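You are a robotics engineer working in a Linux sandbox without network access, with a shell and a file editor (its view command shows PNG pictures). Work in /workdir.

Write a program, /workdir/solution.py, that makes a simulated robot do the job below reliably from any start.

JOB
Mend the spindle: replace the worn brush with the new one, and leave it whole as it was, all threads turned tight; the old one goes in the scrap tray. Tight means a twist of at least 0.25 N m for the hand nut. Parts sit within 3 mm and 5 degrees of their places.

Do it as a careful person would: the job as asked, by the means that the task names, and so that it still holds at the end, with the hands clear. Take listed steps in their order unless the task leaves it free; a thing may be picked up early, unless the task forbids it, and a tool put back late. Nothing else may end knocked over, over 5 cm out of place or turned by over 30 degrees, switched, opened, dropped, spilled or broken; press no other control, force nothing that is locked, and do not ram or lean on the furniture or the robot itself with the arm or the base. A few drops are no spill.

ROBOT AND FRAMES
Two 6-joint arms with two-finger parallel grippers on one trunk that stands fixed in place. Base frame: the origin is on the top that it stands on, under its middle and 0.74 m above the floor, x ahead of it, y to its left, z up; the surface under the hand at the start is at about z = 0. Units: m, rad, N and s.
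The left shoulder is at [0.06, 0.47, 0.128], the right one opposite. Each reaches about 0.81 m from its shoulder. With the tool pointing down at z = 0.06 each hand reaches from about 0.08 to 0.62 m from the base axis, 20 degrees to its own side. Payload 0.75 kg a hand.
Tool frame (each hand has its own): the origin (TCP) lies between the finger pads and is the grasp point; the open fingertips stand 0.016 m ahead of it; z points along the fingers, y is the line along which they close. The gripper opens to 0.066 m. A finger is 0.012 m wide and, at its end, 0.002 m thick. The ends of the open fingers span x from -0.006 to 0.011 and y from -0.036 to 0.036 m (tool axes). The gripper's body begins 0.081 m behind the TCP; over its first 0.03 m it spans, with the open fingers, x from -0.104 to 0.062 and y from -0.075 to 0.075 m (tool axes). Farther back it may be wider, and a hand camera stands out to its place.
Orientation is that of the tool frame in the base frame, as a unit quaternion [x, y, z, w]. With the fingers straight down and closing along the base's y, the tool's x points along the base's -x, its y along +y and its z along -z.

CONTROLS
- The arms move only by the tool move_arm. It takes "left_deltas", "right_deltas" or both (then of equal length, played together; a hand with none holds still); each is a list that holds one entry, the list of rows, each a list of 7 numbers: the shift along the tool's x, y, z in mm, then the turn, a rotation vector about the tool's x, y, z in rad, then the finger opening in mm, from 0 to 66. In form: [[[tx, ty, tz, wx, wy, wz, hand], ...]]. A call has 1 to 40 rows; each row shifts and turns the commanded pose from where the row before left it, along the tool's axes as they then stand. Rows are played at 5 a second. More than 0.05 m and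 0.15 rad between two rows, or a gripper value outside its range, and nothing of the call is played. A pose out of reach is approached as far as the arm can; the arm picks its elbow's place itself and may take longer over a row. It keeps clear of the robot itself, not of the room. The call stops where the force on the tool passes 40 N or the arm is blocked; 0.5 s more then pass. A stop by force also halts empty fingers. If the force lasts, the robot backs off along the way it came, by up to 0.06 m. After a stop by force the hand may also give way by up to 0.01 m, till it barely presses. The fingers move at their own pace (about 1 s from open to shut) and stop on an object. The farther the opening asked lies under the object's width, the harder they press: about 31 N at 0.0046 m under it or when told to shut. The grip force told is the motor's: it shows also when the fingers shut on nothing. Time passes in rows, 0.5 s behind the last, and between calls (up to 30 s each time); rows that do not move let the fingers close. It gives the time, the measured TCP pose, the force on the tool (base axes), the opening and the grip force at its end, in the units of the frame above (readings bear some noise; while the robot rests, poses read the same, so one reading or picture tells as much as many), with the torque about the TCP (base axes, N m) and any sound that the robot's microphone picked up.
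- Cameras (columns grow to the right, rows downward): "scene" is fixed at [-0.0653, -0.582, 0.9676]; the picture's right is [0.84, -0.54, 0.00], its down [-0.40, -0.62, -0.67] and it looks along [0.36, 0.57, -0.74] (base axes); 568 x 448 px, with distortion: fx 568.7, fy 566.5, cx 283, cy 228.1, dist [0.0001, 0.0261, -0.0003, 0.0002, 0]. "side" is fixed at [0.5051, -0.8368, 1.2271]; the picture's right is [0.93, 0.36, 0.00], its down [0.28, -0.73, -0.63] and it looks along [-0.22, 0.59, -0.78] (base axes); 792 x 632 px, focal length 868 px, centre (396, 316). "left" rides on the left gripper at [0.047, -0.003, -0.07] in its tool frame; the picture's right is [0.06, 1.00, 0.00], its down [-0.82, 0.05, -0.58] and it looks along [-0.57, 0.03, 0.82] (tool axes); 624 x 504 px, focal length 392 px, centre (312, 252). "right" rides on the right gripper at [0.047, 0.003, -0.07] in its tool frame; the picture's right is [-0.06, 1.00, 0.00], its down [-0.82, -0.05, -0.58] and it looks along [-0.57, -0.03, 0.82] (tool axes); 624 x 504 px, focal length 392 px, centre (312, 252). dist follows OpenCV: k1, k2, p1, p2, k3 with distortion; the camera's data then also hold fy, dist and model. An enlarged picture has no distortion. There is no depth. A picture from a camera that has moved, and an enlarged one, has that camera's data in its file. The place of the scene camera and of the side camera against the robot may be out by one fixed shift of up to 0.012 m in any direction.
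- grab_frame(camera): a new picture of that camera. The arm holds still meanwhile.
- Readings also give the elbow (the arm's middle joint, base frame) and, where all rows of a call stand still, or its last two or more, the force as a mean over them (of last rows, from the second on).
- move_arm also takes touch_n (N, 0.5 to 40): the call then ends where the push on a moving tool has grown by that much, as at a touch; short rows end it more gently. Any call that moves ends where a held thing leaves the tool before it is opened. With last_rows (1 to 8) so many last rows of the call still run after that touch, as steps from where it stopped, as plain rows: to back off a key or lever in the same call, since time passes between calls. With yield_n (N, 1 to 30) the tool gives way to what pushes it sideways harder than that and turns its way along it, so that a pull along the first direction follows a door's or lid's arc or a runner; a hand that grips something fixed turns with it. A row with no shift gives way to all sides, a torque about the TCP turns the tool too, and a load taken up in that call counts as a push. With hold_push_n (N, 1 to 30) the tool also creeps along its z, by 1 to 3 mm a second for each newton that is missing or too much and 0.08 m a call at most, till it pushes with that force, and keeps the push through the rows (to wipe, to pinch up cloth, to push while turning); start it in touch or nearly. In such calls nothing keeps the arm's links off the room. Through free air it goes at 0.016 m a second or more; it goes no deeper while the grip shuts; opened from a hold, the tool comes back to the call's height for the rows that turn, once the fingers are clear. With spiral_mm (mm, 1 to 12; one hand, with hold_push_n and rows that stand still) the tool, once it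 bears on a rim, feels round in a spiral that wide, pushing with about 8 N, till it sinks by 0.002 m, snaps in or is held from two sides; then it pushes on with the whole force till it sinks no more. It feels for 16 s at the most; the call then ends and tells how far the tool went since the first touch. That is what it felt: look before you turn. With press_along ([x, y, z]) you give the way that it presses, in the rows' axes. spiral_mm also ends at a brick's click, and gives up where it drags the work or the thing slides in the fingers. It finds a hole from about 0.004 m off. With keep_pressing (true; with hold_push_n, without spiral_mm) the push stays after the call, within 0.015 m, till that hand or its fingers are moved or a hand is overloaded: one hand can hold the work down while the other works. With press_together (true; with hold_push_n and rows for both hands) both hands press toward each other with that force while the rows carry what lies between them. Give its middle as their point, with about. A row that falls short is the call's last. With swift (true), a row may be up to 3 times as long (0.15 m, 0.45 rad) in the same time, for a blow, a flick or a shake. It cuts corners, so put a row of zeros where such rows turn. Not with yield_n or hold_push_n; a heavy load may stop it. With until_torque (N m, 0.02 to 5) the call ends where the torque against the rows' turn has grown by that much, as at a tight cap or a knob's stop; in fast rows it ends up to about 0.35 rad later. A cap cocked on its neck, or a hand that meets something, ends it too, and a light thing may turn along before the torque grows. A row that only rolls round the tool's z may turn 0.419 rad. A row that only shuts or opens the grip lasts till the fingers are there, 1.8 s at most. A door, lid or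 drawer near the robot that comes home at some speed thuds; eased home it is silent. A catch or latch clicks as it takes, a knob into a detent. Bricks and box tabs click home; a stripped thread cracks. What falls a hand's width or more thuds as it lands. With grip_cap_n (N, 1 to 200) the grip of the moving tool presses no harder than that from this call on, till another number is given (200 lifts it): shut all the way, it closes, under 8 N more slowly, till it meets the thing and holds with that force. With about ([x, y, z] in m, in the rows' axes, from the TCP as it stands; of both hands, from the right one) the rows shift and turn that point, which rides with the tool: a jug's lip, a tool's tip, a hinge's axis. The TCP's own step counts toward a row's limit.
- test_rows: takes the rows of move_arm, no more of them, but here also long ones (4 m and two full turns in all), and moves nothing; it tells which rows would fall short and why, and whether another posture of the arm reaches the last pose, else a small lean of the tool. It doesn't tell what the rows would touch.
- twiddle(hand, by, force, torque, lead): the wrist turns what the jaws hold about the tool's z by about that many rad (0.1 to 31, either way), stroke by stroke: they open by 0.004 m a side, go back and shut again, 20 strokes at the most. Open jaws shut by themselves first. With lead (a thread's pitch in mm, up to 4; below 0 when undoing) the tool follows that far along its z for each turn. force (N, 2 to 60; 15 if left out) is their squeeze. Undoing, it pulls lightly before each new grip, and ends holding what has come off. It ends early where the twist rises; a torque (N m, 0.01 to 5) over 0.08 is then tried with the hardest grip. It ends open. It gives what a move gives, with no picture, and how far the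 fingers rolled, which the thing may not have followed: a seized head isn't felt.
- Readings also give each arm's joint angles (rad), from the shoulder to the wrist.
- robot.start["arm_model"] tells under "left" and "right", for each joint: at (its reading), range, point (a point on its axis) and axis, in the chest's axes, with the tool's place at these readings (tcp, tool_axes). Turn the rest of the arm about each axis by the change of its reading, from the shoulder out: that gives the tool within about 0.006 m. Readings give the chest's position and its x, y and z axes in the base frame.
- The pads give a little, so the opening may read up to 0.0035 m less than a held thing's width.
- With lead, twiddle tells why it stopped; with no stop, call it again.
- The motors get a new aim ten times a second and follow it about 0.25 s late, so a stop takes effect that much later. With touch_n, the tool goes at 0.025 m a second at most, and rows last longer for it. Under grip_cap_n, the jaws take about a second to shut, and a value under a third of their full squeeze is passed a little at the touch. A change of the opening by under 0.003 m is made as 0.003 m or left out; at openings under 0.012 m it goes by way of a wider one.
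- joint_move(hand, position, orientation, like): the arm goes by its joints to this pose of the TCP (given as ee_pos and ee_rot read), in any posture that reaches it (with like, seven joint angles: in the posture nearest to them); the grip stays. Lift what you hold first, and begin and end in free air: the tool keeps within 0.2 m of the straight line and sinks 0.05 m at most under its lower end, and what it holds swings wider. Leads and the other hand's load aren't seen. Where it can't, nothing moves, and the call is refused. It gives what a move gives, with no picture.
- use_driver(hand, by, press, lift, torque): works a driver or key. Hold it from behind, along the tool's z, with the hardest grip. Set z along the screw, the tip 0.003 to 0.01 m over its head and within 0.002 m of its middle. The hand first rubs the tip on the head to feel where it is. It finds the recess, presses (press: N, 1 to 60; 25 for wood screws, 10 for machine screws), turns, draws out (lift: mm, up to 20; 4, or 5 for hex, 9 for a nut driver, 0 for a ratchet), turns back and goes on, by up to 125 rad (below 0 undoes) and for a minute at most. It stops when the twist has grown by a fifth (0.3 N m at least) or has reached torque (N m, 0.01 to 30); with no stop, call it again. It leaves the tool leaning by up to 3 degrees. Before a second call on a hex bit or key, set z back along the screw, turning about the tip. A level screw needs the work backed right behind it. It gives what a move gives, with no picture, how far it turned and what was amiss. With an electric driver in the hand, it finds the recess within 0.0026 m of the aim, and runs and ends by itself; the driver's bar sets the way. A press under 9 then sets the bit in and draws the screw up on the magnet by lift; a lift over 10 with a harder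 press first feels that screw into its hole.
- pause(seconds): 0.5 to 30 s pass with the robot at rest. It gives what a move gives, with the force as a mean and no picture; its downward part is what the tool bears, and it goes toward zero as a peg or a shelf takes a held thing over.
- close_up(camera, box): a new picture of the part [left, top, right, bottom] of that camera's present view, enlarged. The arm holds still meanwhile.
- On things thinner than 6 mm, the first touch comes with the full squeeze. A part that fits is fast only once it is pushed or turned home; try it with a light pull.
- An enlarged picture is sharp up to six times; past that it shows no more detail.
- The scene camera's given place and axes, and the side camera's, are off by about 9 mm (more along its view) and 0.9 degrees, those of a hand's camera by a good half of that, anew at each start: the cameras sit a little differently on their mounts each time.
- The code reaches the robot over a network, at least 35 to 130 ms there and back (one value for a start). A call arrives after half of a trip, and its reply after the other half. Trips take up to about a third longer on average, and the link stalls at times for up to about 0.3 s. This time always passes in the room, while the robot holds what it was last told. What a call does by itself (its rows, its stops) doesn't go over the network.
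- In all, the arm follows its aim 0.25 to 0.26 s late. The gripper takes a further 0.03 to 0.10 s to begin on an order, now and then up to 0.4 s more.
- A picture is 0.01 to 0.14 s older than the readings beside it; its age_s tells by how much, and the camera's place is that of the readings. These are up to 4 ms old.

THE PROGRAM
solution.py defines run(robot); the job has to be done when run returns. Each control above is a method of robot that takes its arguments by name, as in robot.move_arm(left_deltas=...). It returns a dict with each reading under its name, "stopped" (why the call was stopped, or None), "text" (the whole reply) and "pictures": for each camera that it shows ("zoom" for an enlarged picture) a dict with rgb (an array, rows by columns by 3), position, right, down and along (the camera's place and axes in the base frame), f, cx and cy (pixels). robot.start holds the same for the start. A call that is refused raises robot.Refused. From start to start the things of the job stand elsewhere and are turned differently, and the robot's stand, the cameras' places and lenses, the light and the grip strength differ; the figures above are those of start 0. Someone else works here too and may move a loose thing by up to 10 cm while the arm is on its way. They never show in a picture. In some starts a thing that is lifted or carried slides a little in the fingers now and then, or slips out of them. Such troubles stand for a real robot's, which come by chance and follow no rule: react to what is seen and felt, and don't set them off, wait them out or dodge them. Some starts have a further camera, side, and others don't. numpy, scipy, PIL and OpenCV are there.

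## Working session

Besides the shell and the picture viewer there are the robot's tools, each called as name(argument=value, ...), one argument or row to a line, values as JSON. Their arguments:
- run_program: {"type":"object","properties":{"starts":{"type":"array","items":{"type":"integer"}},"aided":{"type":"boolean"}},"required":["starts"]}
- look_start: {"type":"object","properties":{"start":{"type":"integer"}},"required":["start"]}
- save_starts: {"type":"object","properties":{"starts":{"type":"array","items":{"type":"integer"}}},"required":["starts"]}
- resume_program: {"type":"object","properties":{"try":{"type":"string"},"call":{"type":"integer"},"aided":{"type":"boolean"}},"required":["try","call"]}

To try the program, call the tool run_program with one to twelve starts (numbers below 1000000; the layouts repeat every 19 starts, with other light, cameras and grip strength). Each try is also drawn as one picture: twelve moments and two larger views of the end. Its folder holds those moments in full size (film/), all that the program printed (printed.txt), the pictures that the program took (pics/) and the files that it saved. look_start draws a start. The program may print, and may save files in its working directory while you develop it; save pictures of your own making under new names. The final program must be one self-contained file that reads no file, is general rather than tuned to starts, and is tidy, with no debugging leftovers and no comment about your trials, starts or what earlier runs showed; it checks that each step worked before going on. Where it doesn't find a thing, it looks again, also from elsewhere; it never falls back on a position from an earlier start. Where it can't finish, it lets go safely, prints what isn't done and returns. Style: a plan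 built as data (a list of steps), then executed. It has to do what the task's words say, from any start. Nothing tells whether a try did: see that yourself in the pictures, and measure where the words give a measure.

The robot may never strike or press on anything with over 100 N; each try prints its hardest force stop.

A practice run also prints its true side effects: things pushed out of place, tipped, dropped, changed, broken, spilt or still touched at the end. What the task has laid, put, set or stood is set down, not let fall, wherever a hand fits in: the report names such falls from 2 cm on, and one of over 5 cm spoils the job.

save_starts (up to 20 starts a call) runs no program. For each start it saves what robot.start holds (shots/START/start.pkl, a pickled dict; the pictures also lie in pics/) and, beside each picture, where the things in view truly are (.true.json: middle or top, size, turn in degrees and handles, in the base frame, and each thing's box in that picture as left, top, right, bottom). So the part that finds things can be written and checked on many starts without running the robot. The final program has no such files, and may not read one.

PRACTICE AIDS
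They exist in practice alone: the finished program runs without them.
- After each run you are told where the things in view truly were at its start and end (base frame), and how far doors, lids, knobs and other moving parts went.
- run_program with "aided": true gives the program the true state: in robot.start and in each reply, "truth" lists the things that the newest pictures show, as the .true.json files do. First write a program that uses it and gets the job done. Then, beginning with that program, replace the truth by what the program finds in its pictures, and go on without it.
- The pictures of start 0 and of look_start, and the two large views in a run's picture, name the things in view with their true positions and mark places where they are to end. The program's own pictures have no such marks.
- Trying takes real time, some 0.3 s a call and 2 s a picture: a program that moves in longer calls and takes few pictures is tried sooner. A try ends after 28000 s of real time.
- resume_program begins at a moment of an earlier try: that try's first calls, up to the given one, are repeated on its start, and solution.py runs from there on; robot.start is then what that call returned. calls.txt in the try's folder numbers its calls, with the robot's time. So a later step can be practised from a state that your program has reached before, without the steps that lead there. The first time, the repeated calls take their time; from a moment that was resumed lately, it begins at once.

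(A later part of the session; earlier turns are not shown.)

```bash
cd /workdir && ls && wc -l src/* && cat src/e_job.py
```

```text
dev
pics
runs
shots
solution.py
src
start0
tmp
   65 src/a_head.py
  120 src/b_model.py
  428 src/c_vision.py
  306 src/d_arm.py
  904 src/e_job.py
 1823 total


# ---------------------------------------------------------------- how parts lie and are held

NUT, WORN, NEW = "hand nut", "worn brush", "new brush"
UPPER = ["spacer", "felt disc", "cotton mop", "clamp flange", NUT]
RINGS = (NUT, "spacer")         # the other parts are discs with a boss
SLANT = np.radians(52)          # the tilt of a hand that grips far below the shaft's tip
LEAN_BACK = SLANT - np.pi / 2   # between these two tilts a held part turns by a quarter
PINCH = np.radians(60)          # the tilt of a hand that gets one finger under a disc's rim
TIP = 180 * MM                  # the height of the shaft's tip
STEP = 161 * MM                 # the height of the step under its thread
CARRY = 232 * MM                # a hand at this height carries any part over the tip
PITCH = 1.75 * MM
THREAD = 6.1 * PITCH            # how far the nut travels on its thread
ROLL = 2.8                      # how far the wrist may turn either way
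TIGHT = 0.65                    # N m as read: well over what is asked, whatever the wrist's friction
LEAFLET = 0.27                  # the height of the leaflet
POST = [Solid(50, 0, 60, GREY), Solid(30, 0, 900, GREY)]
FOOT = [Solid(105, 0, 20, BLACK), Solid(70, 0, 150, BLACK)]

# For each part: the height on it that the fingertips reach down to, and its width there.
HOLDS = {name: (tips * MM, width * MM) for name, tips, width in [
    (NUT, 4, 38), ("clamp flange", 6, 31.4), ("cotton mop", 19.5, 36.2), ("felt disc", 19.5, 36.2),
    ("spacer", 2.5, 38.4), (WORN, 18, 36.2), (NEW, 18, 36.2)]}


def height_of(name):
    return max(s.high for s in SHAPES[name])


def widest(name):
    return max(SHAPES[name], key=lambda s: s.radius)


def radius_of(name):
    return HOLDS[name][1] / 2 if name in RINGS else widest(name).radius


def middle_of(name):
    """The point on a part's axis at which it is held."""
    return UP * (HOLDS[name][0] + height_of(name)) / 2


def tilt_for(name):
    """Upright, the hand's body would meet the shaft's tip before the fingers reach the low parts."""
    return SLANT if name in (WORN, NEW) else np.radians(42) if name == "spacer" else 0.0


def yaw_of(pose):
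    return np.arctan2(pose.R[1, 0], pose.R[0, 0])


def upright(place, yaw=0.0):
    return Pose(place, turn(UP * yaw))


def way_up(pose):
    """1 for a part that stands, 0 for one on its side, -1 for one upside down."""
    return int(pose.axis[2] / 0.7)


def stands_on_table(pose):
    return pose.axis[2] > 0.997 and abs(pose.p[2]) < 0.01


def flipped(name, pose):
    return pose @ Pose(UP * height_of(name), turn([np.pi, 0, 0]))


def rests(name):
    """The poses in which a part can lie over the origin."""
    poses = [Pose()]
    if name != "spacer":
        poses += [flipped(name, Pose())]
    if name != "clamp flange":
        side = Pose(UP * radius_of(name), turn([0, np.pi / 2, 0])) @ upright(-middle_of(name), np.pi / 8)
        poses += [upright((0, 0, 0), k * np.pi / 8) @ side for k in range(8 if name == "spacer" else 16)]
    return poses


def footing(name, pose):
    """A frame under a part, from which it is gripped as if it stood upright there."""
    if way_up(pose) == 1:
        return pose
    if way_up(pose) == -1:
        return upright(pose(UP * height_of(name)), yaw_of(pose))
    return upright(pose(middle_of(name)) - UP * radius_of(name), np.arctan2(pose.axis[1], pose.axis[0]))


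def aligned(name, pose, yaw):
    """The heading nearest to yaw at which the fingers close squarely on the part."""
    if way_up(pose) == 0:
        return yaw + (yaw_of(footing(name, pose)) - yaw + np.pi / 2) % np.pi - np.pi / 2
    return yaw + (yaw_of(pose) - yaw) % (np.pi / 4) - np.pi / 8 if name == NUT else yaw


def grip_pose(name, pose, yaw, tilt):
    """The tool's pose for gripping a part that lies at pose."""
    foot, R = footing(name, pose), aim(yaw, tilt)
    ahead = 4 * MM * np.sign(tilt) if tilt else 0.0 if name == NUT else -2 * MM
    height = HOLDS[name][0] - min((R @ TIP_NEAR)[2], (R @ TIP_FAR)[2])
    return Pose(foot.p, swing(UP, foot.axis)) @ Pose(UP * height - ahead * heading(yaw), R)


def pinch_way(name, pose, yaw, side):
    """The tool's poses for looking at an upturned disc, for coming near, and for pinching its rim.
    side (1 or -1) is the way that the wrist is rolled."""
    plate, face = widest(name), swing(UP, -pose.axis)
    R, ahead = face @ aim(yaw, PINCH) @ turn(UP * side * np.pi / 2), face @ heading(yaw)
    edge = pose(UP * plate.high) - plate.radius * ahead
    goal = Pose(edge + face @ aim(yaw, PINCH) @ [31 * MM * way_up(pose), 0, -3 * MM], R)
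    return [goal.shifted(0.05 * UP - 0.04 * ahead), goal.shifted(0.008 * UP - 0.025 * ahead),
            goal.shifted(-0.015 * ahead), goal]


def laying_pose(name, place, yaw, side):
    """The tool's pose at which a pinched disc has its far edge just over the table, to lie at place."""
    plate, R = widest(name), aim(yaw, PINCH) @ turn(UP * side * np.pi / 2)
    edge = place + plate.radius * heading(yaw) + UP * (plate.high / 2 + 2 * MM)
    return Pose(edge - (2 * plate.radius + 3 * MM) * R[:, 2], R)


def view_pose(place, height, yaw, tilt, back=None):
    """The tool's pose from which its camera has a good view of a thing at place."""
    back = 0.02 + 0.1 * np.sin(tilt) if back is None else back
    return Pose(flat(place) - back * heading(yaw) + UP * height, aim(yaw, tilt))


def lifted(pose, height):
    """The tool's pose at this height over pose. A hand that leans back has to straighten up."""
    R = swing(pose.axis, -UP) @ pose.R if pose.R[2, 0] > 0.4 else pose.R
    return Pose(flat(pose.p) + UP * height, R)


def fit_nut(view, pose, others=()):
    """The nut near pose, whichever way it is turned."""
    fits = [track([view], SHAPES[NUT], pose @ upright((0, 0, 0), yaw), 3, 1, others)
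            for yaw in np.radians([0, 15, 30])]
    return max(fits, key=lambda fit: fit.count)


def hindrance(arm, way, relief):
    """How much a way down strains the arm's joints, or takes the hand into the things of the relief."""
    high = lifted(way[0], max(CARRY, way[0].p[2]))
    try:
        joints = arm.trace([high, *way], 0.05)[len(arm.path(arm.tool, high, 0.05)):]
    except OutOfReach:
        return np.inf
    strain = np.r_[0, 0.35 - np.abs(joints[:, 4]), joints[:, 2] - 2.65, 0.55 - joints[:, 2]].max()
    points = np.vstack([pose(HAND) for pose in way])
    return 10 * strain + np.clip((relief[cell_of(points)] - points[:, 2]) / (2 * MM), 0, 5).sum()


def cheapest(options, extra):
    """Of options = [(cost, choice), ...] the least cost plus extra(choice), and that choice."""
    least, best = np.inf, None
    for cost, choice in sorted(options, key=lambda option: option[0]):
        if cost >= least:
            break
        total = cost + extra(choice)
        if total < least:
            least, best = total, choice
    if best is None:
        raise OutOfReach("the hands find no way to get there")
    return least, best


def headings(arm, place, step=0.15):
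    """The headings that a hand can take at place, each with how far it is from straight ahead."""
    return [(abs(offset - 0.05), arm.bearing(place) + offset) for offset in np.arange(-2.4, 2.41, step)]


# ---------------------------------------------------------------- the job

class Job:
    def __init__(self, robot):
        self.robot = robot
        self.arms = [Arm(robot, "left"), Arm(robot, "right")]
        self.near = self.far = None     # the arms, by how near the spindle is to them
        self.stack = [WORN, *UPPER]     # the parts on the spindle, from the bottom
        self.loose = {}                 # the poses of the parts that lie about
        self.tray = None                # the middle of the scrap tray
        self.bare, self.white = np.zeros((2, *BENCH.shape[:2]), bool)
        self.hand = self.part = None    # the arm that holds a part, and which part
        self.held = self.width = None   # its pose in the tool's frame, and the fingers' opening on it
        self.yaw = self.tilt = None     # the heading and tilt of the hand at work
        self.last_place = None          # where the part in work was last known to be
        self.failed = []                # the grips that have not worked on the part in work
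        self.slanted = {}               # each arm's heading for slanted work at the spindle
        self.nut_yaw = self.nut_rise = 0.0

    def other(self, arm):
        return self.arms[arm is self.arms[0]]

    def arm_for(self, name):
        return self.far if name in (WORN, NEW) else self.near

    # ---- what stands in the way

    def things(self, arm):
        """The spindle and the loose parts, as solids and poses."""
        return [(stack_shape(self.stack), Pose(arm.spindle)),
                *[(SHAPES[name], pose) for name, pose in self.loose.items()]]

    def leaflet_room(self):
        """For each cell, how far it is to a large white patch."""
        _, labels = cv2.connectedComponents(np.uint8(self.white & ~self.bare))
        return clearance((labels > 0) & (np.bincount(labels.ravel())[labels] * CELL ** 2 > 0.005))

    def relief(self, things):
        """How high these things, the robot, the tray and the leaflet stand over each cell of the table."""
        heights = LEAFLET * (self.leaflet_room() < 0.01)
        if self.tray is not None:
            rim = np.abs(np.linalg.norm(BENCH - self.tray, axis=-1) - 0.6 * TRAY_SIDE) < 0.02
            heights = np.maximum(heights, TRAY_RIM * rim)
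        for solids, pose in [*things, (POST, Pose()), *[(FOOT, Pose(flat(arm.shoulder))) for arm in self.arms]]:
            away = np.linalg.norm(BENCH - flat(pose.p), axis=-1)
            for s in solids:
                heights = np.maximum(heights, (pose.p[2] + s.high) * (away < s.radius + 5 * MM))
        return heights

    # ---- moving about

    def go(self, arm, *goals, **options):
        """A move through free air."""
        stopped = arm.move(*goals, **options)
        self.check_hold(arm)
        if stopped:
            raise Trouble(f"the {arm.side} hand was stopped: {stopped}")
        if arm.miss(goals[-1]) > 0.035:
            raise OutOfReach(f"the {arm.side} hand fell short of {np.round(goals[-1].p, 2)}")

    def rise(self, arm, top=CARRY + 0.01):
        """Raise the hand to the height top, or as far as it goes."""
        for height in np.arange(top, arm.tool.p[2] + 0.02, -0.02):
            with suppress(OutOfReach):
                return self.go(arm, arm.tool.shifted(0.02 * UP), lifted(arm.tool, height))

    def route(self, arm, goal):
        """Up to carrying height, round on the inner side, clear of the leaflet, and to goal."""
        tool = arm.tool
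        if np.linalg.norm(flat(goal.p - tool.p)) < 0.02 and tool.p[2] > goal.p[2]:
            return [goal]
        first, last = (lifted(pose, max(CARRY, pose.p[2])) for pose in (tool, goal))
        start, end = arm.bearing(tool.p), arm.bearing(goal.p)
        if abs(end - start) < 0.2:
            return [first, last, goal]
        inner, room = min(arm.distance(tool.p), arm.distance(goal.p), 0.45), self.leaflet_room()
        while inner > 0.24 and min(room[cell_of(arm.point(b, inner, 0))] for b in np.linspace(start, end, 20)) < 0.1:
            inner -= 0.02
        top = CARRY + 0.015
        return [first, Pose(arm.point(start, inner, max(top, min(tool.p[2], goal.p[2]))), first.R),
                Pose(arm.point(end, inner, max(top, goal.p[2])), last.R), last, goal]

    def travel(self, arm, goal):
        """Follow the route to goal. An arm that can't do so from its posture is unwound first."""
        try:
            self.go(arm, *self.route(arm, goal))
        except OutOfReach:
            self.rise(arm)
            arm.unwind()
            self.go(arm, *self.route(arm, goal))

    def stand_back(self, arm):
        if arm.distance(arm.tool.p) > 0.25:
            self.travel(arm, arm.drawn_in(arm.bearing(arm.tool.p)))

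    def approach(self, arm, place, tilt):
        """The heading for a hand that comes down on a part at place. A slanted hand comes a little
        from the side, so that its wrist stays bent, and where nothing is in its way."""
        if not tilt:
            return arm.bearing(place)
        at_spindle = np.linalg.norm(flat(place - arm.spindle)) < 0.03
        if at_spindle and arm in self.slanted:
            return self.slanted[arm]
        relief = self.relief([] if at_spindle else self.things(arm))
        _, yaw = cheapest(headings(arm, place),
                          lambda yaw: hindrance(arm, [Pose(place + 0.03 * UP, aim(yaw, tilt))], relief))
        if at_spindle:
            self.slanted[arm] = yaw
        return yaw

    def face_spindle(self, arm, height, tilt, back=None):
        """Put the hand where its camera has a good view of the spindle."""
        lowest = arm.spindle + UP * SEAT["spacer" if arm is self.near else WORN]
        self.yaw = self.approach(arm, lowest, tilt if tilt > 0.5 else 0.0)
        self.travel(arm, view_pose(arm.spindle, height, self.yaw, tilt, back))

    def look_down(self, arm, place):
        """Put the hand where its camera sees place from high above, past the fingers."""
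        bearing, distance = arm.bearing(place), arm.distance(place)
        reach = np.clip(distance - 0.1, 0.2, 0.45)
        tilt = max(-0.3, np.arctan2(distance - reach + 0.047, 0.35 - place[2]) - 0.4)
        self.travel(arm, Pose(arm.point(bearing, reach, 0.3), aim(bearing, tilt)))

    # ---- finding things

    def overlook(self, arm, bearing, tilt):
        """A wide view from the drawn-in hand. It adds to the map of where the table is bare, and
        where something white, like the leaflet, stands."""
        self.travel(arm, arm.drawn_in(bearing, tilt))
        view = arm.look()
        if arm.spindle_sightings:
            tone, shown = bench_tones(view)
            self.bare |= shown & is_bare(tone)
            self.white |= shown & is_white(tone)
        return view

    def wide_views(self, arm, place=(0.3, 0.0, 0.0)):
        """Views of the table, toward place first, each from somewhere else."""
        middle, inward = arm.bearing(np.array(place)), -np.sign(arm.shoulder[1])
        for offset, tilt in [(0, 0), (-0.5, -0.2), (0.5, -0.2), (0, -0.3), (-1, 0), (1, 0), (0, 0.3), (-1.6, -0.2)]:
            if abs(middle + inward * offset) < 2:
                try:
                    yield self.overlook(arm, middle + inward * offset, tilt)
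                except OutOfReach:
                    continue

    def survey(self):
        """Find the spindle and let both arms learn their errors on it; find the other things."""
        solids = stack_shape(self.stack)
        for views in zip(*(self.wide_views(arm) for arm in self.arms)):
            for arm, view in zip(self.arms, views):
                found = candidates(view, solids)
< truncated lines 341-589 >

    def draw_off(self):
        """Lift the held part along the shaft till it is clear of the tip."""
        for _ in range(6):
            self.go(self.hand, self.carrying(flat(self.hand.shaft()) + UP * (TIP + 0.016)), stride=0.012)
            if self.underside[2] > TIP + 0.008:
                return
        raise Trouble(f"the {self.part} does not come off the shaft")

    def choose_grip(self, name, pose):
        """The cost and the way of taking a part that lies at pose: the arm, its heading and its tilt. Where
        that is not the grip that the work needs, also the tilt at which to lay it down again, else None."""
        own, place, options = self.arm_for(name), footing(name, pose).p, []
        for arm in self.arms:
            for yaw in {round(aligned(name, pose, yaw), 4) for _, yaw in headings(arm, place)}:
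                for tilt in {tilt_for(name), 0.0, SLANT, LEAN_BACK}:
                    cost, after = 4 if arm is own else 8, tilt
                    if way_up(pose) == 1 and tilt == tilt_for(name) and arm is own:
                        cost, after = 0, None
                    elif way_up(pose) < 1 and tilt in (SLANT, LEAN_BACK):
                        if way_up(pose) == -1 or tilt * heading(yaw) @ pose.axis < 0:
                            cost, after = cost - 4, SLANT + LEAN_BACK - tilt
                    options.append((cost + abs(yaw - arm.bearing(place) - 0.05), (arm, yaw, tilt, after)))
        reliefs = {arm: self.relief(self.things(arm)) for arm in self.arms}

        def extra(choice):
            arm, yaw, tilt, _ = choice
            way = [view_pose(place, place[2] + 0.1, yaw, tilt), grip_pose(name, pose, yaw, tilt)]
            alike = sum(np.linalg.norm(rotvec(R.T @ aim(yaw, tilt))) < 0.6 for R in self.failed)
            return hindrance(arm, way, reliefs[arm]) + 2 * alike

        return cheapest(options, extra)

    def look_closely(self, arm, station, name, expected):
        """Measure a loose part from station. Gives its pose if it lies as expected; else notes how it lies."""
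        self.stand_back(self.other(arm))
        self.travel(arm, station)
        pose = self.see_loose(arm, name, footing(name, expected).p, 0.02, expected)
        if pose is None:
            raise Trouble(f"the {name} is not where it lay")
        if pose.axis @ expected.axis > 0.9:
            return pose
        self.loose[name] = pose
        return None

    def take_from_table(self, name):
        """Take a loose part. One that lies awkwardly is first moved, and turned upright."""
        for _ in range(6):
            expected = self.loose.pop(name)
            place = self.last_place = footing(name, expected).p
            if way_up(expected) < 1 and name not in RINGS:
                self.turn_over(name, expected)
                continue
            _, (arm, self.yaw, tilt, after) = self.choose_grip(name, expected)
            pose = self.look_closely(arm, view_pose(place, place[2] + 0.1, self.yaw, tilt), name, expected)
            if pose:
                self.failed.append(aim(self.yaw, tilt))
                self.grasp(arm, name, pose, tilt)
                self.failed.clear()
                self.go(arm, arm.tool.shifted(0.04 * UP))
                if after is None:
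                    return
                self.tilt = after
                self.lay_aside(name)
        raise Trouble(f"the {name} can't be brought upright")

    def turn_over(self, name, expected):
        """Pinch an upturned disc at its rim, roll it over, and lay it down."""
        reliefs = {arm: self.relief(self.things(arm)) for arm in self.arms}
        options = [(cost + 4 * (arm is not self.arm_for(name)), (arm, yaw, side))
                   for arm in self.arms for cost, yaw in headings(arm, expected.p) for side in (-1, 1)]
        _, (arm, *way) = cheapest(options, lambda c: hindrance(c[0], pinch_way(name, expected, *c[1:]), reliefs[c[0]]))
        self.tilt, side, thickness = PINCH, way[1], widest(name).high - widest(name).low
        place = self.free_spot(arm, name, True)
        _, yaw = cheapest(headings(arm, place),
                          lambda yaw: hindrance(arm, [laying_pose(name, place, yaw, -side)], reliefs[arm]))
        pose = self.look_closely(arm, pinch_way(name, expected, *way)[0], name, expected)
        if pose is None:
            return
        for goal in pinch_way(name, pose, *way)[1:]:
            if goal(HAND)[:, 2].min() < -3 * MM:
                raise Trouble(f"no finger fits under the rim of the {name}")
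            self.go(arm, goal)
        arm.grip(0)
        self.go(arm, arm.tool.shifted(0.06 * UP), stride=0.01)
        if not 0.3 * thickness < arm.opening < thickness + 5 * MM:
            raise Trouble(f"the fingers did not close on the rim of the {name}")
        goal, bearing = laying_pose(name, place, yaw, -side), arm.bearing(place)
        self.rise(arm, 0.29)
        self.travel(arm, Pose(arm.point(bearing, 0.25, 0.3), aim(bearing, 0)))
        self.travel(arm, goal.shifted(0.02 * UP))
        self.go(arm, goal)
        arm.grip(thickness / MM + 25)
        self.go(arm, arm.tool.raised(-0.04))
        arm.grip(OPEN)
        self.loose[name] = Pose(place)

    # ---- putting parts

    def lay_aside(self, name):
        """Set the held part down on the table; one that will lie on its side, so that it is easily righted."""
        arm, yaw = self.hand, None
        lying = way_up(Pose(R=aim(0, self.tilt)) @ self.held) < 1
        place = self.free_spot(arm, name, lying or self.tilt or tilt_for(name))
        if lying:
            relief = self.relief(self.things(arm))
            _, yaw = cheapest(headings(arm, place, 0.3), lambda yaw: (
                hindrance(arm, [self.carrying(place, yaw)], relief)
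                + 2 * self.choose_grip(name, self.carrying(place, yaw) @ self.held)[0]))
        self.carry(place, 0.04, yaw)
        if not self.lower_onto(place, 0.015):
            self.bare &= np.linalg.norm(BENCH - place, axis=-1) > 0.03
            raise Trouble(f"the {name} did not come to rest on the table")
        self.loose[name] = (arm.tool @ self.held).shifted(-UP * self.underside[2])
        self.let_go()

    def scrap(self, name):
        place = self.tray + UP * TRAY_FLOOR
        self.carry(place, 0.06)
        if not self.lower_onto(place, 0.012):
            self.tray = None
            raise Trouble(f"the {name} did not come to rest in the tray")
        self.let_go()
        if not self.is_scrapped(place):
            raise Trouble(f"the {name} is not seen in the tray")

    def slide_on(self, name):
        self.carry(self.hand.spindle, TIP + 0.025)
        self.thread_onto_shaft(SEAT[name])
        self.let_go()
        if not self.is_seated(name):
            raise Trouble(f"the {name} is not seen in its place")
        self.stack.append(name)

    def enters(self, offset):
        """Lower the held part over the shaft's tip, this far off its middle. Tells whether the tip went in.
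        A slanted hand slides ahead as it pushes, so it starts short."""
        target = flat(self.hand.shaft()) + offset - 2 * MM * np.sin(self.tilt) * heading(self.yaw)
        for above in (13, 9, 5, 2, -8):
            height = max(min(TIP + above * MM, self.underside[2] - 2 * MM), TIP - 8 * MM)
            self.go(self.hand, self.carrying(target + UP * height))
            if self.underside[2] < TIP - 3.5 * MM:
                return True
        return False

    def find_tip(self):
        """Feel for the shaft's tip with the held part's hole, always at the likeliest spot not yet tried."""
        span = np.arange(-6, 6.1, 0.5)
        spots = sorted(lattice(span, span, [0]), key=np.linalg.norm)
        for _ in range(12):
            self.see_held()
            if self.enters(spots[0]):
                return
            tried = flat(self.underside - self.hand.shaft())
            spots = [spot for spot in spots[1:] if np.linalg.norm(spot - tried) > 1.5 * MM]
            self.draw_off()
        raise Trouble(f"the {self.part} does not go onto the shaft")

    def thread_onto_shaft(self, seat):
        """Let the held part sink along the shaft to the height seat. Where it catches on the step
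        under the thread, feel round."""
        arm = self.hand
        self.find_tip()
        for _ in range(4):
            self.bear_down(5, seat)
            if self.underside[2] < seat + 3 * MM:
                return
            arm.press(8, arm.still(3), spiral_mm=3)
            self.check_hold(arm)
        raise Trouble(f"the {self.part} did not slide home")

    # ---- the nut

    def grasp_nut(self, arm, roll):
        """Grip the nut on its thread, with the wrist turned to about this roll."""
        self.stand_back(self.other(arm))
        self.face_spindle(arm, CARRY, 0.0)
        for share in (0.5, 1):
            self.yaw = arm.bearing(arm.spindle) + share * roll
            self.go(arm, Pose(arm.spindle + UP * CARRY, aim(self.yaw, 0)))
            view, fit = self.see_spindle(arm)
        nut = fit_nut(view, (fit.pose if fit else Pose(arm.shaft())).raised(SEAT[NUT] + self.nut_rise))
        if not nut.good():
            raise Trouble("the hand nut can't be made out on the spindle")
        self.nut_yaw = yaw_of(nut.pose)
        self.grasp(arm, NUT, self.nut_pose(arm), 0.0)

    def nut_pose(self, arm):
        return upright(arm.shaft() + UP * (SEAT[NUT] + self.nut_rise), self.nut_yaw)

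    def turn_nut(self, arm, angle, step=0.41, push=None, **options):
        """Turn the held nut, following its thread. Gives the reason if the turn was stopped."""
        before = arm.roll
        rows = arm.roll_rows(angle, step, PITCH * angle / (2 * np.pi))
        stopped = arm.press(push, rows, **options) if push else arm.play(rows, **options)
        self.nut_rise = np.clip(self.nut_rise + PITCH * (arm.roll - before) / (2 * np.pi), 0, THREAD)
        self.nut_yaw += arm.roll - before
        self.yaw = arm.bearing(arm.spindle) + arm.roll
        return stopped

    def regrip(self, arm, roll):
        """Let go of the nut, turn back by whole flats to near this roll, and grip it again."""
        angle = np.trunc((roll - arm.roll) / (np.pi / 4)) * np.pi / 4
        self.yaw = yaw_of(Pose(R=arm.tool.R @ DOWNWARD)) + angle
        arm.grip(52)
        arm.play(arm.roll_rows(angle))
        arm.settle(grip_pose(NUT, self.nut_pose(arm), self.yaw, 0.0), 1.2 * MM, 2)
        self.close_on(arm, NUT, self.nut_pose(arm), 0.0)

    def comes_away(self, arm):
        """Pull lightly on the held nut; it stays where it was if the thread holds it."""
        start = arm.tool.p[2]
        for pulls in (1, 2):
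            arm.play([[0, 0, -5, 0, 0, 0, 0]] * 2)
            self.check_hold(arm)
            if arm.tool.p[2] - start < (2.5 * MM, 9 * MM)[pulls - 1]:
                arm.play([[0, 0, 4.5 * pulls, 0, 0, 0, 0]] * 2)
                return False
        return True

    def unscrew(self, arm):
        self.grasp_nut(arm, -ROLL + 0.2)
        for _ in range(14):
            self.turn_nut(arm, ROLL - arm.roll)
            if self.nut_rise > 0.75 * THREAD and self.comes_away(arm):
                return
            self.regrip(arm, -ROLL)
        raise Trouble("the hand nut does not come off")

    def start_on_thread(self, name):
        arm = self.hand
        self.carry(arm.spindle, TIP + 0.025)
        self.yaw += ROLL
        self.go(arm, self.carrying(arm.spindle + UP * (TIP + 0.025)))
        self.thread_onto_shaft(SEAT[NUT] + THREAD)
        self.nut_rise = THREAD
        self.turn_nut(arm, -ROLL - arm.roll, push=4, until_torque=0.3)
        if self.comes_away(arm):
            raise Trouble("the thread did not catch")
        self.stack.append(name)

    def tighten(self):
        arm = self.near
        if self.hand is None:
            self.grasp_nut(arm, ROLL - 0.2)
        for _ in range(14):
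            if arm.roll < 0.6 - ROLL:
                self.regrip(arm, ROLL)
            near_seat = self.nut_rise < 1.5 * PITCH
            if self.turn_nut(arm, -ROLL - arm.roll, 0.15 if near_seat else 0.41, until_torque=0.2):
                while arm.roll > -ROLL:
                    arm.play(arm.roll_rows(-0.04) + arm.still(2))
                    if arm.torque[2] > TIGHT:
                        self.nut_rise = 0.0
                        self.let_go()
                        return
        raise Trouble("the hand nut does not get tight")

    # ---- whole steps

    def bring(self, name, put):
        """Take the part from wherever it is, and put it where it has to go."""
        if self.tray is None:
            self.look_for_tray()
        if name not in self.stack and name not in self.loose:
            self.find_again(name)
        if name in self.stack and put is Job.slide_on:
            return
        (self.take_from_spindle if name in self.stack else self.take_from_table)(name)
        put(self, name)

    def finish(self):
        seated = self.is_seated(NUT)
        for arm in self.arms:
            self.stand_back(arm)
        if not seated:
            raise Trouble("the hand nut is not seen in its place")

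    def regain(self):
        """After a trouble: lift the hands clear, and lay down what they carry."""
        if self.part in self.stack:
            self.hand = None
        for arm in self.arms:
            if arm is not self.hand and arm.fingers != OPEN:
                arm.grip(OPEN)
            if arm is self.hand and np.linalg.norm(flat(self.underside - arm.spindle)) < 0.01:
                self.draw_off()
            self.rise(arm)
        if self.hand:
            self.lay_aside(self.part)

    def give_up(self):
        self.regain()
        for arm in self.arms:
            self.stand_back(arm)


PLAN = [
    ("find the things", Job.survey),
    *[(f"take off the {name}", Job.bring, name, Job.lay_aside) for name in reversed(UPPER)],
    ("put the worn brush in the scrap tray", Job.bring, WORN, Job.scrap),
    *[(f"put on the {name}", Job.bring, name, Job.slide_on) for name in [NEW, *UPPER[:-1]]],
    ("start the hand nut on its thread", Job.bring, NUT, Job.start_on_thread),
    ("turn the hand nut tight", Job.tighten),
    ("check the spindle and draw the hands back", Job.finish),
]
ATTEMPTS = 8


def attempt(job, what, step, *arguments):
    """Carry out one step, anew if it goes wrong. Tells whether it worked."""
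    for count in range(ATTEMPTS):
        try:
            if count:
                job.regain()
            step(job, *arguments)
            return True
        except (Trouble, job.robot.Refused) as trouble:
            print(f"Trying to {what}: {trouble}.")
    return False


def run(robot):
    job = Job(robot)
    for done, step in enumerate(PLAN):
        if not attempt(job, *step):
            attempt(job, "let go safely", Job.give_up)
            print("Not done: " + "; ".join(what for what, *_ in PLAN[done:]) + ".")
            return
    print("The spindle is mended.")
```

```bash
cd /workdir && cat src/a_head.py src/b_model.py src/d_arm.py
```

```text
from contextlib import suppress

import cv2
import numpy as np
from scipy.spatial.transform import Rotation

MM = 0.001
UP = np.array([0.0, 0.0, 1.0])


# ---------------------------------------------------------------- geometry

def unit(v):
    return v / (np.linalg.norm(v, axis=-1, keepdims=True) + 1e-12)


def turn(rotvec):
    return Rotation.from_rotvec(rotvec).as_matrix()


def rotvec(matrix):
    return Rotation.from_matrix(matrix).as_rotvec()


def swing(a, b):
    """The smallest rotation that takes direction a to direction b."""
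    axis = np.cross(a, b)
    return turn(unit(axis) * np.arctan2(np.linalg.norm(axis), a @ b))


def heading(angle):
    return np.array([np.cos(angle), np.sin(angle), 0.0])


def flat(v):
    return np.array([v[0], v[1], 0.0])


class Pose:
    """A place p and axes R. a @ b chains poses; a(points) maps points."""

    def __init__(self, p=(0, 0, 0), R=None):
        self.p = np.array(p, float)
        self.R = np.eye(3) if R is None else np.array(R, float)

    def __matmul__(self, other):
        return Pose(self(other.p), self.R @ other.R)

    def __call__(self, points):
        return np.asarray(points) @ self.R.T + self.p

    @property
    def inv(self):
        return Pose(-self.R.T @ self.p, self.R.T)

    @property
    def axis(self):
        return self.R[:, 2]

    def raised(self, height):
        return Pose(self.p + height * self.axis, self.R)

    def shifted(self, offset):
        return Pose(self.p + offset, self.R)


# ---------------------------------------------------------------- the parts

BLACK, GREY, CREAM, RED = (38, 37, 36), (56, 55, 53), (165, 160, 135), (140, 50, 52)
STEEL, BRASS, BLUE = (150, 150, 150), (150, 105, 25), (45, 70, 105)
WOOD, STRAW, BRISTLE = (160, 114, 66), (152, 116, 66), (112, 84, 46)
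TABLE, YELLOW, HOLE = (122, 96, 72), (165, 125, 20), (30, 24, 18)


class Solid:
    """An upright cylinder, or an eight-sided prism, of a part (sizes in mm)."""

    def __init__(self, radius, low, high, colour, crisp=True, sides=0):
        self.radius, self.low, self.high = radius * MM, low * MM, high * MM
        self.colour, self.crisp, self.sides = colour, crisp, sides


def hub(colour):
    return [Solid(25.3, -0.1, 17.9, colour), Solid(18.1, 17.9, 30.5, colour), Solid(6.1, -0.2, 30.6, HOLE)]


def brush(bristles, core, wood):
    return [Solid(50, 2, 14.5, bristles, False), Solid(43, 1.7, 16.2, core, False), Solid(24.9, 0, 1.7, wood),
            Solid(24.9, 16.2, 18.1, wood), Solid(18.1, 18.1, 30.5, wood), Solid(6.1, -0.2, 30.6, HOLE)]


SHAPES = {
    "base": [Solid(55, 0, 10, BLUE, False), Solid(22, 10, 34, BLUE, False),
             Solid(22, 34, 40, STEEL), Solid(5.8, 40, 177, STEEL), Solid(4.5, 177, 180, STEEL)],
    "worn brush": brush(BLACK, GREY, BLACK),
    "new brush": brush(BRISTLE, STRAW, WOOD),
    "spacer": [Solid(19, 0, 14.1, BRASS), Solid(6.2, -0.1, 14.2, HOLE)],
    "felt disc": [Solid(51, 0, 17.7, RED), *hub(BLACK)],
    "cotton mop": [Solid(51, 0, 17.7, CREAM), *hub(BLACK)],
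    "clamp flange": [Solid(28.5, 0, 4, STEEL), Solid(15.7, 4, 16.9, STEEL), Solid(6.2, -0.1, 17, HOLE)],
    "hand nut": [Solid(11.7, 0, 5.9, STEEL), Solid(20.6, 5.9, 20.5, BLACK, sides=8),
                 Solid(6.2, -0.1, 20.6, HOLE)],
}
SEAT = {"base": 0.0, "worn brush": 40.2 * MM, "new brush": 40.2 * MM, "spacer": 70.8 * MM,
        "felt disc": 85 * MM, "cotton mop": 115.5 * MM, "clamp flange": 146 * MM,
        "hand nut": 162.9 * MM}


def stack_shape(names):
    """The solids of the base and of these parts, seated on it."""
    return [Solid(s.radius / MM, (s.low + SEAT[n]) / MM, (s.high + SEAT[n]) / MM,
                  s.colour, s.crisp, s.sides)
            for n in ["base", *names] for s in SHAPES[n]]


def hull(solids):
    """Some points round the rims of the solids."""
    return np.array([s.radius * heading(a) + UP * z for s in solids
                     for z in (s.low, s.high) for a in np.arange(8) * np.pi / 4])


def cast(solids, origin, rays, up):
    """For each ray in the solids' frame: the distance to the first hit, and its colour lit from up."""
    origin = np.broadcast_to(origin, rays.shape)
    depth = np.full(len(rays), np.inf)
    colour = np.zeros((len(rays), 3))
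    safe = np.where(np.abs(rays[:, 2]) < 1e-9, 1e-9, rays[:, 2])
    a = (rays[:, :2] ** 2).sum(1) + 1e-12
    b = (origin[:, :2] * rays[:, :2]).sum(1)
    c = (origin[:, :2] ** 2).sum(1)
    for s in solids:
        if s.sides:
            angles = (np.arange(s.sides // 2) + 0.5) * 2 * np.pi / s.sides
            normals = np.array([np.cos(angles), np.sin(angles)])
            half = s.radius * np.cos(np.pi / s.sides)
            speed, start = rays[:, :2] @ normals + 1e-12, origin[:, :2] @ normals
            t0, t1 = (-half - start) / speed, (half - start) / speed
            enter, leave = np.minimum(t0, t1).max(1), np.maximum(t0, t1).min(1)
        else:
            root = np.sqrt(np.maximum(b * b - a * (c - s.radius ** 2), 0))
            enter, leave = (-b - root) / a, (-b + root) / a
        z0, z1 = (s.low - origin[:, 2]) / safe, (s.high - origin[:, 2]) / safe
        cap = np.minimum(z0, z1)
        first = np.maximum(enter, cap)
        hit = (first < np.minimum(leave, np.maximum(z0, z1))) & (first > 0) & (first < depth)
        outward = unit((origin[hit] + first[hit, None] * rays[hit])[:, :2])
        lit = np.where(cap[hit] > enter[hit], -np.sign(safe[hit]) * up[2], outward @ up[:2])
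        depth[hit] = first[hit]
        colour[hit] = (0.73 + 0.26 * lit[:, None]) * s.colour
    return depth, colour


def outline(solids, eye):
    """Points and tangents on the rims of the solids and on their sides as seen from eye."""
    points, tangents = [], []

    def segment(a, b, count):
        u = (np.arange(count)[:, None] + 1.0) / (count + 1)
        points.append(a + u * (b - a))
        tangents.append(np.tile(unit(b - a), (count, 1)))

    for s in solids:
        if not s.crisp:
            continue
        low, high = UP * s.low, UP * s.high
        count = int(np.clip((s.high - s.low) / (1.2 * MM), 0, 50))
        if s.sides:
            corners = [s.radius * heading(2 * np.pi * k / s.sides) for k in range(s.sides + 1)]
            for a, b in zip(corners, corners[1:]):
                segment(a + low, b + low, 8)
                segment(a + high, b + high, 8)
                segment(a + low, a + high, count)
            continue
        angles = np.linspace(0, 2 * np.pi, int(30 + 2000 * s.radius), endpoint=False)
        ring = np.c_[np.cos(angles), np.sin(angles), 0 * angles]
        for level in (low, high):
            points.append(s.radius * ring + level)
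            tangents.append(np.cross(UP, ring))
        away = np.hypot(eye[0], eye[1])
        if away > 1.2 * s.radius and count:
            for sign in (-1, 1):
                side = s.radius * heading(np.arctan2(eye[1], eye[0]) + sign * np.arccos(s.radius / away))
                segment(side + low, side + high, count)
    return np.vstack(points), np.vstack(tangents)



# ---------------------------------------------------------------- the arms

OPEN = 66.0
DOWNWARD = np.diag([-1.0, 1.0, -1.0])


class Trouble(Exception):
    """A step did not work."""


class OutOfReach(Trouble):
    """The arm can't follow a move."""


def aim(yaw, tilt):
    """Tool axes that point down, tilted by tilt toward the heading yaw."""
    return turn(UP * yaw) @ turn([0, -tilt, 0]) @ DOWNWARD


def lattice(*spans):
    return np.stack(np.meshgrid(*spans), -1).reshape(-1, 3) * MM


# Points on the outside of the open hand, in tool axes: fingers, camera, body and wrist.
HAND = np.vstack([lattice([-3, 7], [-35, 35], [16, 5]), lattice([-12, 19], [-45, -33, 33, 45], [-33]),
                  lattice([32, 62], [-15, 15], [-66]),
                  lattice(np.linspace(-125, 62, 14), np.linspace(-75, 75, 11), [-81, -111]),
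                  lattice([-45, 0, 45], [-45, -15, 15, 45], [-140, -170, -200, -230])])


class Chain:
    """The six joints of an arm, as its model tells them."""

    def __init__(self, model, chest):
        self.live = [k for k, axis in enumerate(model["axis"]) if any(axis)]
        self.at, self.limits, points, axes = (np.array(model[key], float)[self.live]
                                              for key in ("at", "range", "point", "axis"))
        self.points, self.axes = points + chest, unit(axes)
        self.end = Pose(chest + model["tcp"], turn(rotvec(np.transpose(model["tool_axes"]))))

    def frames(self, joints):
        """The tool's pose, and each joint's point and axis."""
        pose, points, axes = Pose(), [], []
        for point, axis, R in zip(self.points, self.axes, turn(self.axes * (joints - self.at)[:, None])):
            points.append(pose(point))
            axes.append(pose.R @ axis)
            pose = pose @ Pose(point - R @ point, R)
        return pose @ self.end, np.array(points), np.array(axes)


def leverage(tool, points, axes):
    """How a tool shifts and turns (its own axes) with each of the arm's errors: six joint offsets,
    two leans of its foot and three sags (degrees), a shift of the tool (mm) and a turn of
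    its camera (degrees)."""
    points, axes = np.r_[points, points[[0, 0]]], np.r_[axes, np.eye(3)[:2]]
    moved = np.cross(axes, tool.p - points)
    J = np.c_[moved @ tool.R, axes @ tool.R].T * np.radians(1)
    bent = [1, 2, 4]
    return np.c_[J, J[:, bent] * -moved[bent, 2] / 0.3, np.diag([MM] * 3 + [np.radians(1)] * 3)]


def corrected(read, levers, errors):
    twist = levers[:, :len(errors)] @ errors
    return read @ Pose(twist[:3], turn(twist[3:]))


ERROR_SPREAD = [0.5, 0.5, 0.5, 2.5, 2.5, 3, 0.6, 0.6, 0.3, 0.3, 0.3, 1, 1, 2, 0.7, 0.7, 0.7]


# The joints are soft. Each sags (rad for a metre of lever) and, when it moves, trails its aim
# by its friction (rad, and rad for a metre of lever).
SAG = np.array([0, 0.04, 0.018, 0.012, 0.012, 0])
FRICTION = np.array([[0.001, 0.0015, 0.007, 0.0015, 0.003, 0.0005], [0, 0.022, 0, 0, 0, 0]])


def dragged(drag, step):
    """Which way friction holds each joint back (-1 to 1) after it has moved by step."""
    return drag + (np.sign(step) - drag) * (1 - np.exp(-np.abs(step) / 0.004))


class Sighting:
    """An upright thing as a hand saw it, kept so that it can be placed anew with better errors."""

    def __init__(self, arm, fit, height):
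        self.read, self.levers, self.joints, self.height = arm.read_tool, arm.levers, arm.joints, height
        self.seen = corrected(self.read, self.levers, arm.errors).inv @ fit.pose
        away = np.linalg.norm(fit.pose(UP * height) - arm.camera.p)
        self.spread = np.r_[np.hypot(fit.spread[:3], 0.3 + 4 * away), np.hypot(fit.spread[[4, 3]], 0.2)]

    def pose(self, errors):
        return corrected(self.read, self.levers, errors) @ self.seen

    def place(self, errors):
        return self.pose(errors)(UP * self.height) - UP * self.height

    def misfit(self, errors, place):
        pose = self.pose(errors)
        shift = pose(UP * self.height) - UP * self.height - place
        return np.r_[shift / MM, np.degrees(pose.axis[:2])] / self.spread


class Arm:
    """One arm with its camera. It learns its own errors from what it sees, and its poses
    are corrected for them."""

    def __init__(self, robot, side):
        self.robot, self.side, self.fingers = robot, side, OPEN
        self.chain = Chain(robot.start["arm_model"][side], np.array(robot.start["chest position"]))
        self.shoulder = self.chain.points[1]
        self.errors, self.drag, self.spindle = np.zeros(len(ERROR_SPREAD)), np.zeros(6), None
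        self.spindle_sightings, self.table_sightings = [], []
        self.read(robot.start)
        self.lens = robot.start["pictures"][side]
        self.told_mount = self.read_tool.inv @ View(self.lens).pose
        self.mount, self.mount_share = fit_mount([(self.lens, self.opening)], self.told_mount)

    def read(self, reply):
        def get(name):
            return reply[f"{self.side}_{name}"]
        self.read_tool = Pose(get("ee_pos"), Rotation.from_quat(get("ee_rot")).as_matrix())
        self.force = np.array(reply.get(f"{self.side}_mean force", get("ft_force")))
        self.torque, self.opening = np.array(get("wrist_torque")), get("opening")
        self.joints = np.array(get("joint angles"))[self.chain.live]
        self.levers, self.reply = leverage(*self.chain.frames(self.joints)), reply
        return reply

    @property
    def tool(self):
        return corrected(self.read_tool, self.levers, self.errors[:-3])

    @property
    def camera(self):
        return corrected(self.read_tool, self.levers, self.errors) @ self.mount

    def learn(self):
        """Fit the arm's errors and the spindle's place to all that this hand has seen upright."""
        def residuals(x):
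            place = self.spindle + np.r_[x[-2:], 0] * MM
            return np.concatenate([s.misfit(x[:-2], place) for s in self.spindle_sightings]
                                  + [s.misfit(x[:-2], 0)[2:] for s in self.table_sightings])

        x, _ = solve(residuals, np.r_[self.errors, 0, 0], ERROR_SPREAD + [100, 100], 4.0, 3)
        self.errors, self.spindle = x[:-2], self.spindle + np.r_[x[-2:], 0] * MM

    def shaft(self):
        """The spindle's place, as seen from the postures most like the present one."""
        weights = [(0.02 + np.sum((s.joints - self.joints) ** 2 * [1, 1, 1, 1, 1, 0.1])) ** -2
                   / np.sum(s.spread[:2] ** 2) for s in self.spindle_sightings]
        return np.average([s.place(self.errors) for s in self.spindle_sightings], 0, weights)

    def bearing(self, point):
        return np.arctan2(point[1] - self.shoulder[1], point[0] - self.shoulder[0])

    def distance(self, point):
        return np.linalg.norm(flat(point - self.shoulder))

    def point(self, bearing, distance, height):
        return flat(self.shoulder) + distance * heading(bearing) + UP * height

    def look(self, point=None, radius=0.0):
        """A picture from the hand camera, enlarged about point if one is given."""
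        size, f = np.array(self.lens["rgb"].shape[1::-1]), self.lens["f"]
        local = UP if point is None else self.camera.inv(point)
        half = size / size[1] * max(f * radius / abs(local[2]), size[1] / 12)
        if point is None or half[1] > 0.45 * size[1]:
            picture = self.robot.grab_frame(camera=self.side)["pictures"][self.side]
        else:
            centre = np.array([self.lens["cx"], self.lens["cy"]]) + f * local[:2] / abs(local[2])
            centre = np.clip(centre, half, size - half)
            box = [int(v) for v in np.round(np.r_[centre - half, centre + half])]
            picture = self.robot.close_up(camera=self.side, box=box)["pictures"]["zoom"]
        view = View(picture)
        self.read_tool = view.pose @ self.told_mount.inv
        view.pose = self.camera
        mask_fingers(view, view.pose @ self.mount.inv, self.opening)
        return view

    def path(self, start, goal, stride):
        """Poses from start to goal that swing round the shoulder, as the arm does."""
        sweep = self.bearing(goal.p) - self.bearing(start.p)

        def about(angle):
            return Pose(self.shoulder, turn(UP * angle)) @ Pose(-self.shoulder)

        near = about(-sweep) @ goal
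        twist = rotvec(start.R.T @ near.R)
        length = np.hypot(np.linalg.norm(near.p - start.p),
                          sweep * max(self.distance(start.p), self.distance(goal.p)))
        count = int(max(1, np.ceil(length / stride), np.ceil((np.linalg.norm(twist) + abs(sweep)) / 0.12)))
        return [about(u * sweep) @ Pose(start.p + u * (near.p - start.p), start.R @ turn(u * twist))
                for u in np.arange(1, count + 1) / count]

    def reach(self, goal, joints, anchor):
        """The joints near these that bring the tool to goal."""
        weight = np.array([1, 1, 1, 0.2, 0.2, 0.2])
        low, high = self.chain.limits.T + [[0, 0, 0.25, 0, 0, 0], [0] * 6]
        for _ in range(15):
            read, points, axes = self.chain.frames(joints)
            tool = corrected(anchor @ read, leverage(read, points, axes), self.errors[:-3])
            miss = weight * np.r_[goal.p - tool.p, rotvec(goal.R @ tool.R.T)]
            J = weight[:, None] * np.c_[np.cross(axes, tool.p - points), axes].T
            step = np.linalg.solve(J.T @ J + 1e-6 * np.eye(6), J.T @ miss)
            if np.abs(step).max() < 2e-4:
                break
            joints = np.clip(joints + step / max(1, 4 * np.abs(step).max()), low, high)
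        if np.linalg.norm(miss) > 8 * MM:
            raise OutOfReach(f"the {self.side} hand can't reach {np.round(goal.p, 2)}")
        return joints

    def trace(self, goals, stride):
        """The joints along the way through these goals."""
        poses, postures = [self.tool], [self.joints]
        anchor = self.read_tool @ self.chain.frames(self.joints)[0].inv
        for goal in goals:
            poses += self.path(poses[-1], goal, stride)
        for pose in poses[1:]:
            postures.append(self.reach(pose, postures[-1], anchor))
        return np.array(postures)

    def softness(self, joints):
        """Each joint's sag and friction in this posture."""
        tool, points, axes = self.chain.frames(joints)
        lever = -np.cross(axes, tool.p - points)[:, 2]
        return SAG * lever, FRICTION[0] + FRICTION[1] * np.abs(lever)

    def rows(self, postures):
        """Rows that lead the joints through these postures, allowing for sag and friction.
        Gives the rows and the drag at their end."""
        drag, aims, rows = self.drag, [], []
        for step, joints in zip(np.diff(postures, axis=0, prepend=postures[:1]), postures):
            drag = dragged(drag, step)
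            sag, friction = self.softness(joints)
            aims.append(self.chain.frames(joints - sag + drag * friction)[0])
        for step in (a.inv @ b for a, b in zip(aims, aims[1:])):
            parts = int(1 + max(np.linalg.norm(step.p) / 0.048, np.linalg.norm(rotvec(step.R)) / 0.145))
            rows += [[*(step.p / MM / parts), *(rotvec(step.R) / parts), self.fingers]] * parts
        return rows, drag

    def still(self, count):
        return [[0, 0, 0, 0, 0, 0, self.fingers]] * count

    def play(self, rows, **options):
        """Play the rows; gives the reason if the call was stopped."""
        for first in range(0, len(rows), 40):
            chunk, before = [[float(v) for v in row] for row in rows[first:first + 40]], self.joints
            reply = self.read(self.robot.move_arm(**{f"{self.side}_deltas": [chunk]}, **options))
            self.drag = dragged(self.drag, self.joints - before)
            if reply["stopped"]:
                return reply["stopped"]
        return None

    def move(self, *goals, stride=0.03, **options):
        postures = self.trace(goals, stride)
        rows, drag = self.rows(postures)
        stopped = self.play(rows + self.still(1), **options)
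        if not stopped:
            stuck = np.exp(-np.abs(np.diff(postures, axis=0)).sum(0) / 0.01)
            self.drag = np.clip(drag + stuck * (postures[-1] - self.joints) / self.softness(self.joints)[1], -1, 1)
        return stopped

    def drawn_in(self, bearing, tilt=0.0):
        return Pose(self.point(bearing, 0.2, 0.33), aim(bearing, tilt))

    def unwind(self):
        """Go by the joints to the drawn-in pose, however the wrist is twisted."""
        bearing = float(self.bearing(self.tool.p))
        goal, like = self.drawn_in(bearing), [bearing, *self.robot.start[f"{self.side}_joint angles"][1:]]
        self.read(self.robot.joint_move(hand=self.side, position=goal.p.tolist(), like=like,
                                        orientation=Rotation.from_matrix(goal.R).as_quat().tolist()))

    def miss(self, goal):
        """How far (m) the tool is from goal, with its lean counted in and its heading left out."""
        tool = self.tool
        return np.linalg.norm(np.r_[goal.p - tool.p, 0.05 * rotvec(goal.R @ tool.R.T)[:2]])

    def settle(self, goal, within=1.0 * MM, tries=4):
        """Correct for the joints' sag and friction till the tool is at goal."""
        for _ in range(tries):
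            if self.miss(goal) < within:
                break
            self.move(goal)

    def downward(self):
        """The way straight down, in the axes of the rows."""
        start, end = (self.chain.frames(joints)[0] for joints in self.trace([self.tool.shifted(-0.02 * UP)], 0.04))
        return [float(v) for v in unit(start.inv(end.p))]

    def press(self, force, rows, **options):
        """Through the rows, creep straight down till the tool pushes with this force."""
        return self.play(rows, hold_push_n=force, press_along=self.downward(), **options)

    def roll_rows(self, angle, step=0.41, rise=0.0):
        """Rows that turn a downward tool by angle about the vertical, and raise it."""
        count = int(np.ceil(abs(angle) / step))
        return [[0, 0, -rise / MM / count, 0, 0, -angle / count, self.fingers]] * count

    @property
    def roll(self):
        """How far the wrist has turned a downward tool about the vertical."""
        return self.joints[5] * np.sign(self.chain.axes[5] @ -self.chain.end.axis)

    def grip(self, opening, **options):
        self.fingers = float(opening)
        return self.play(self.still(1), **options)
```

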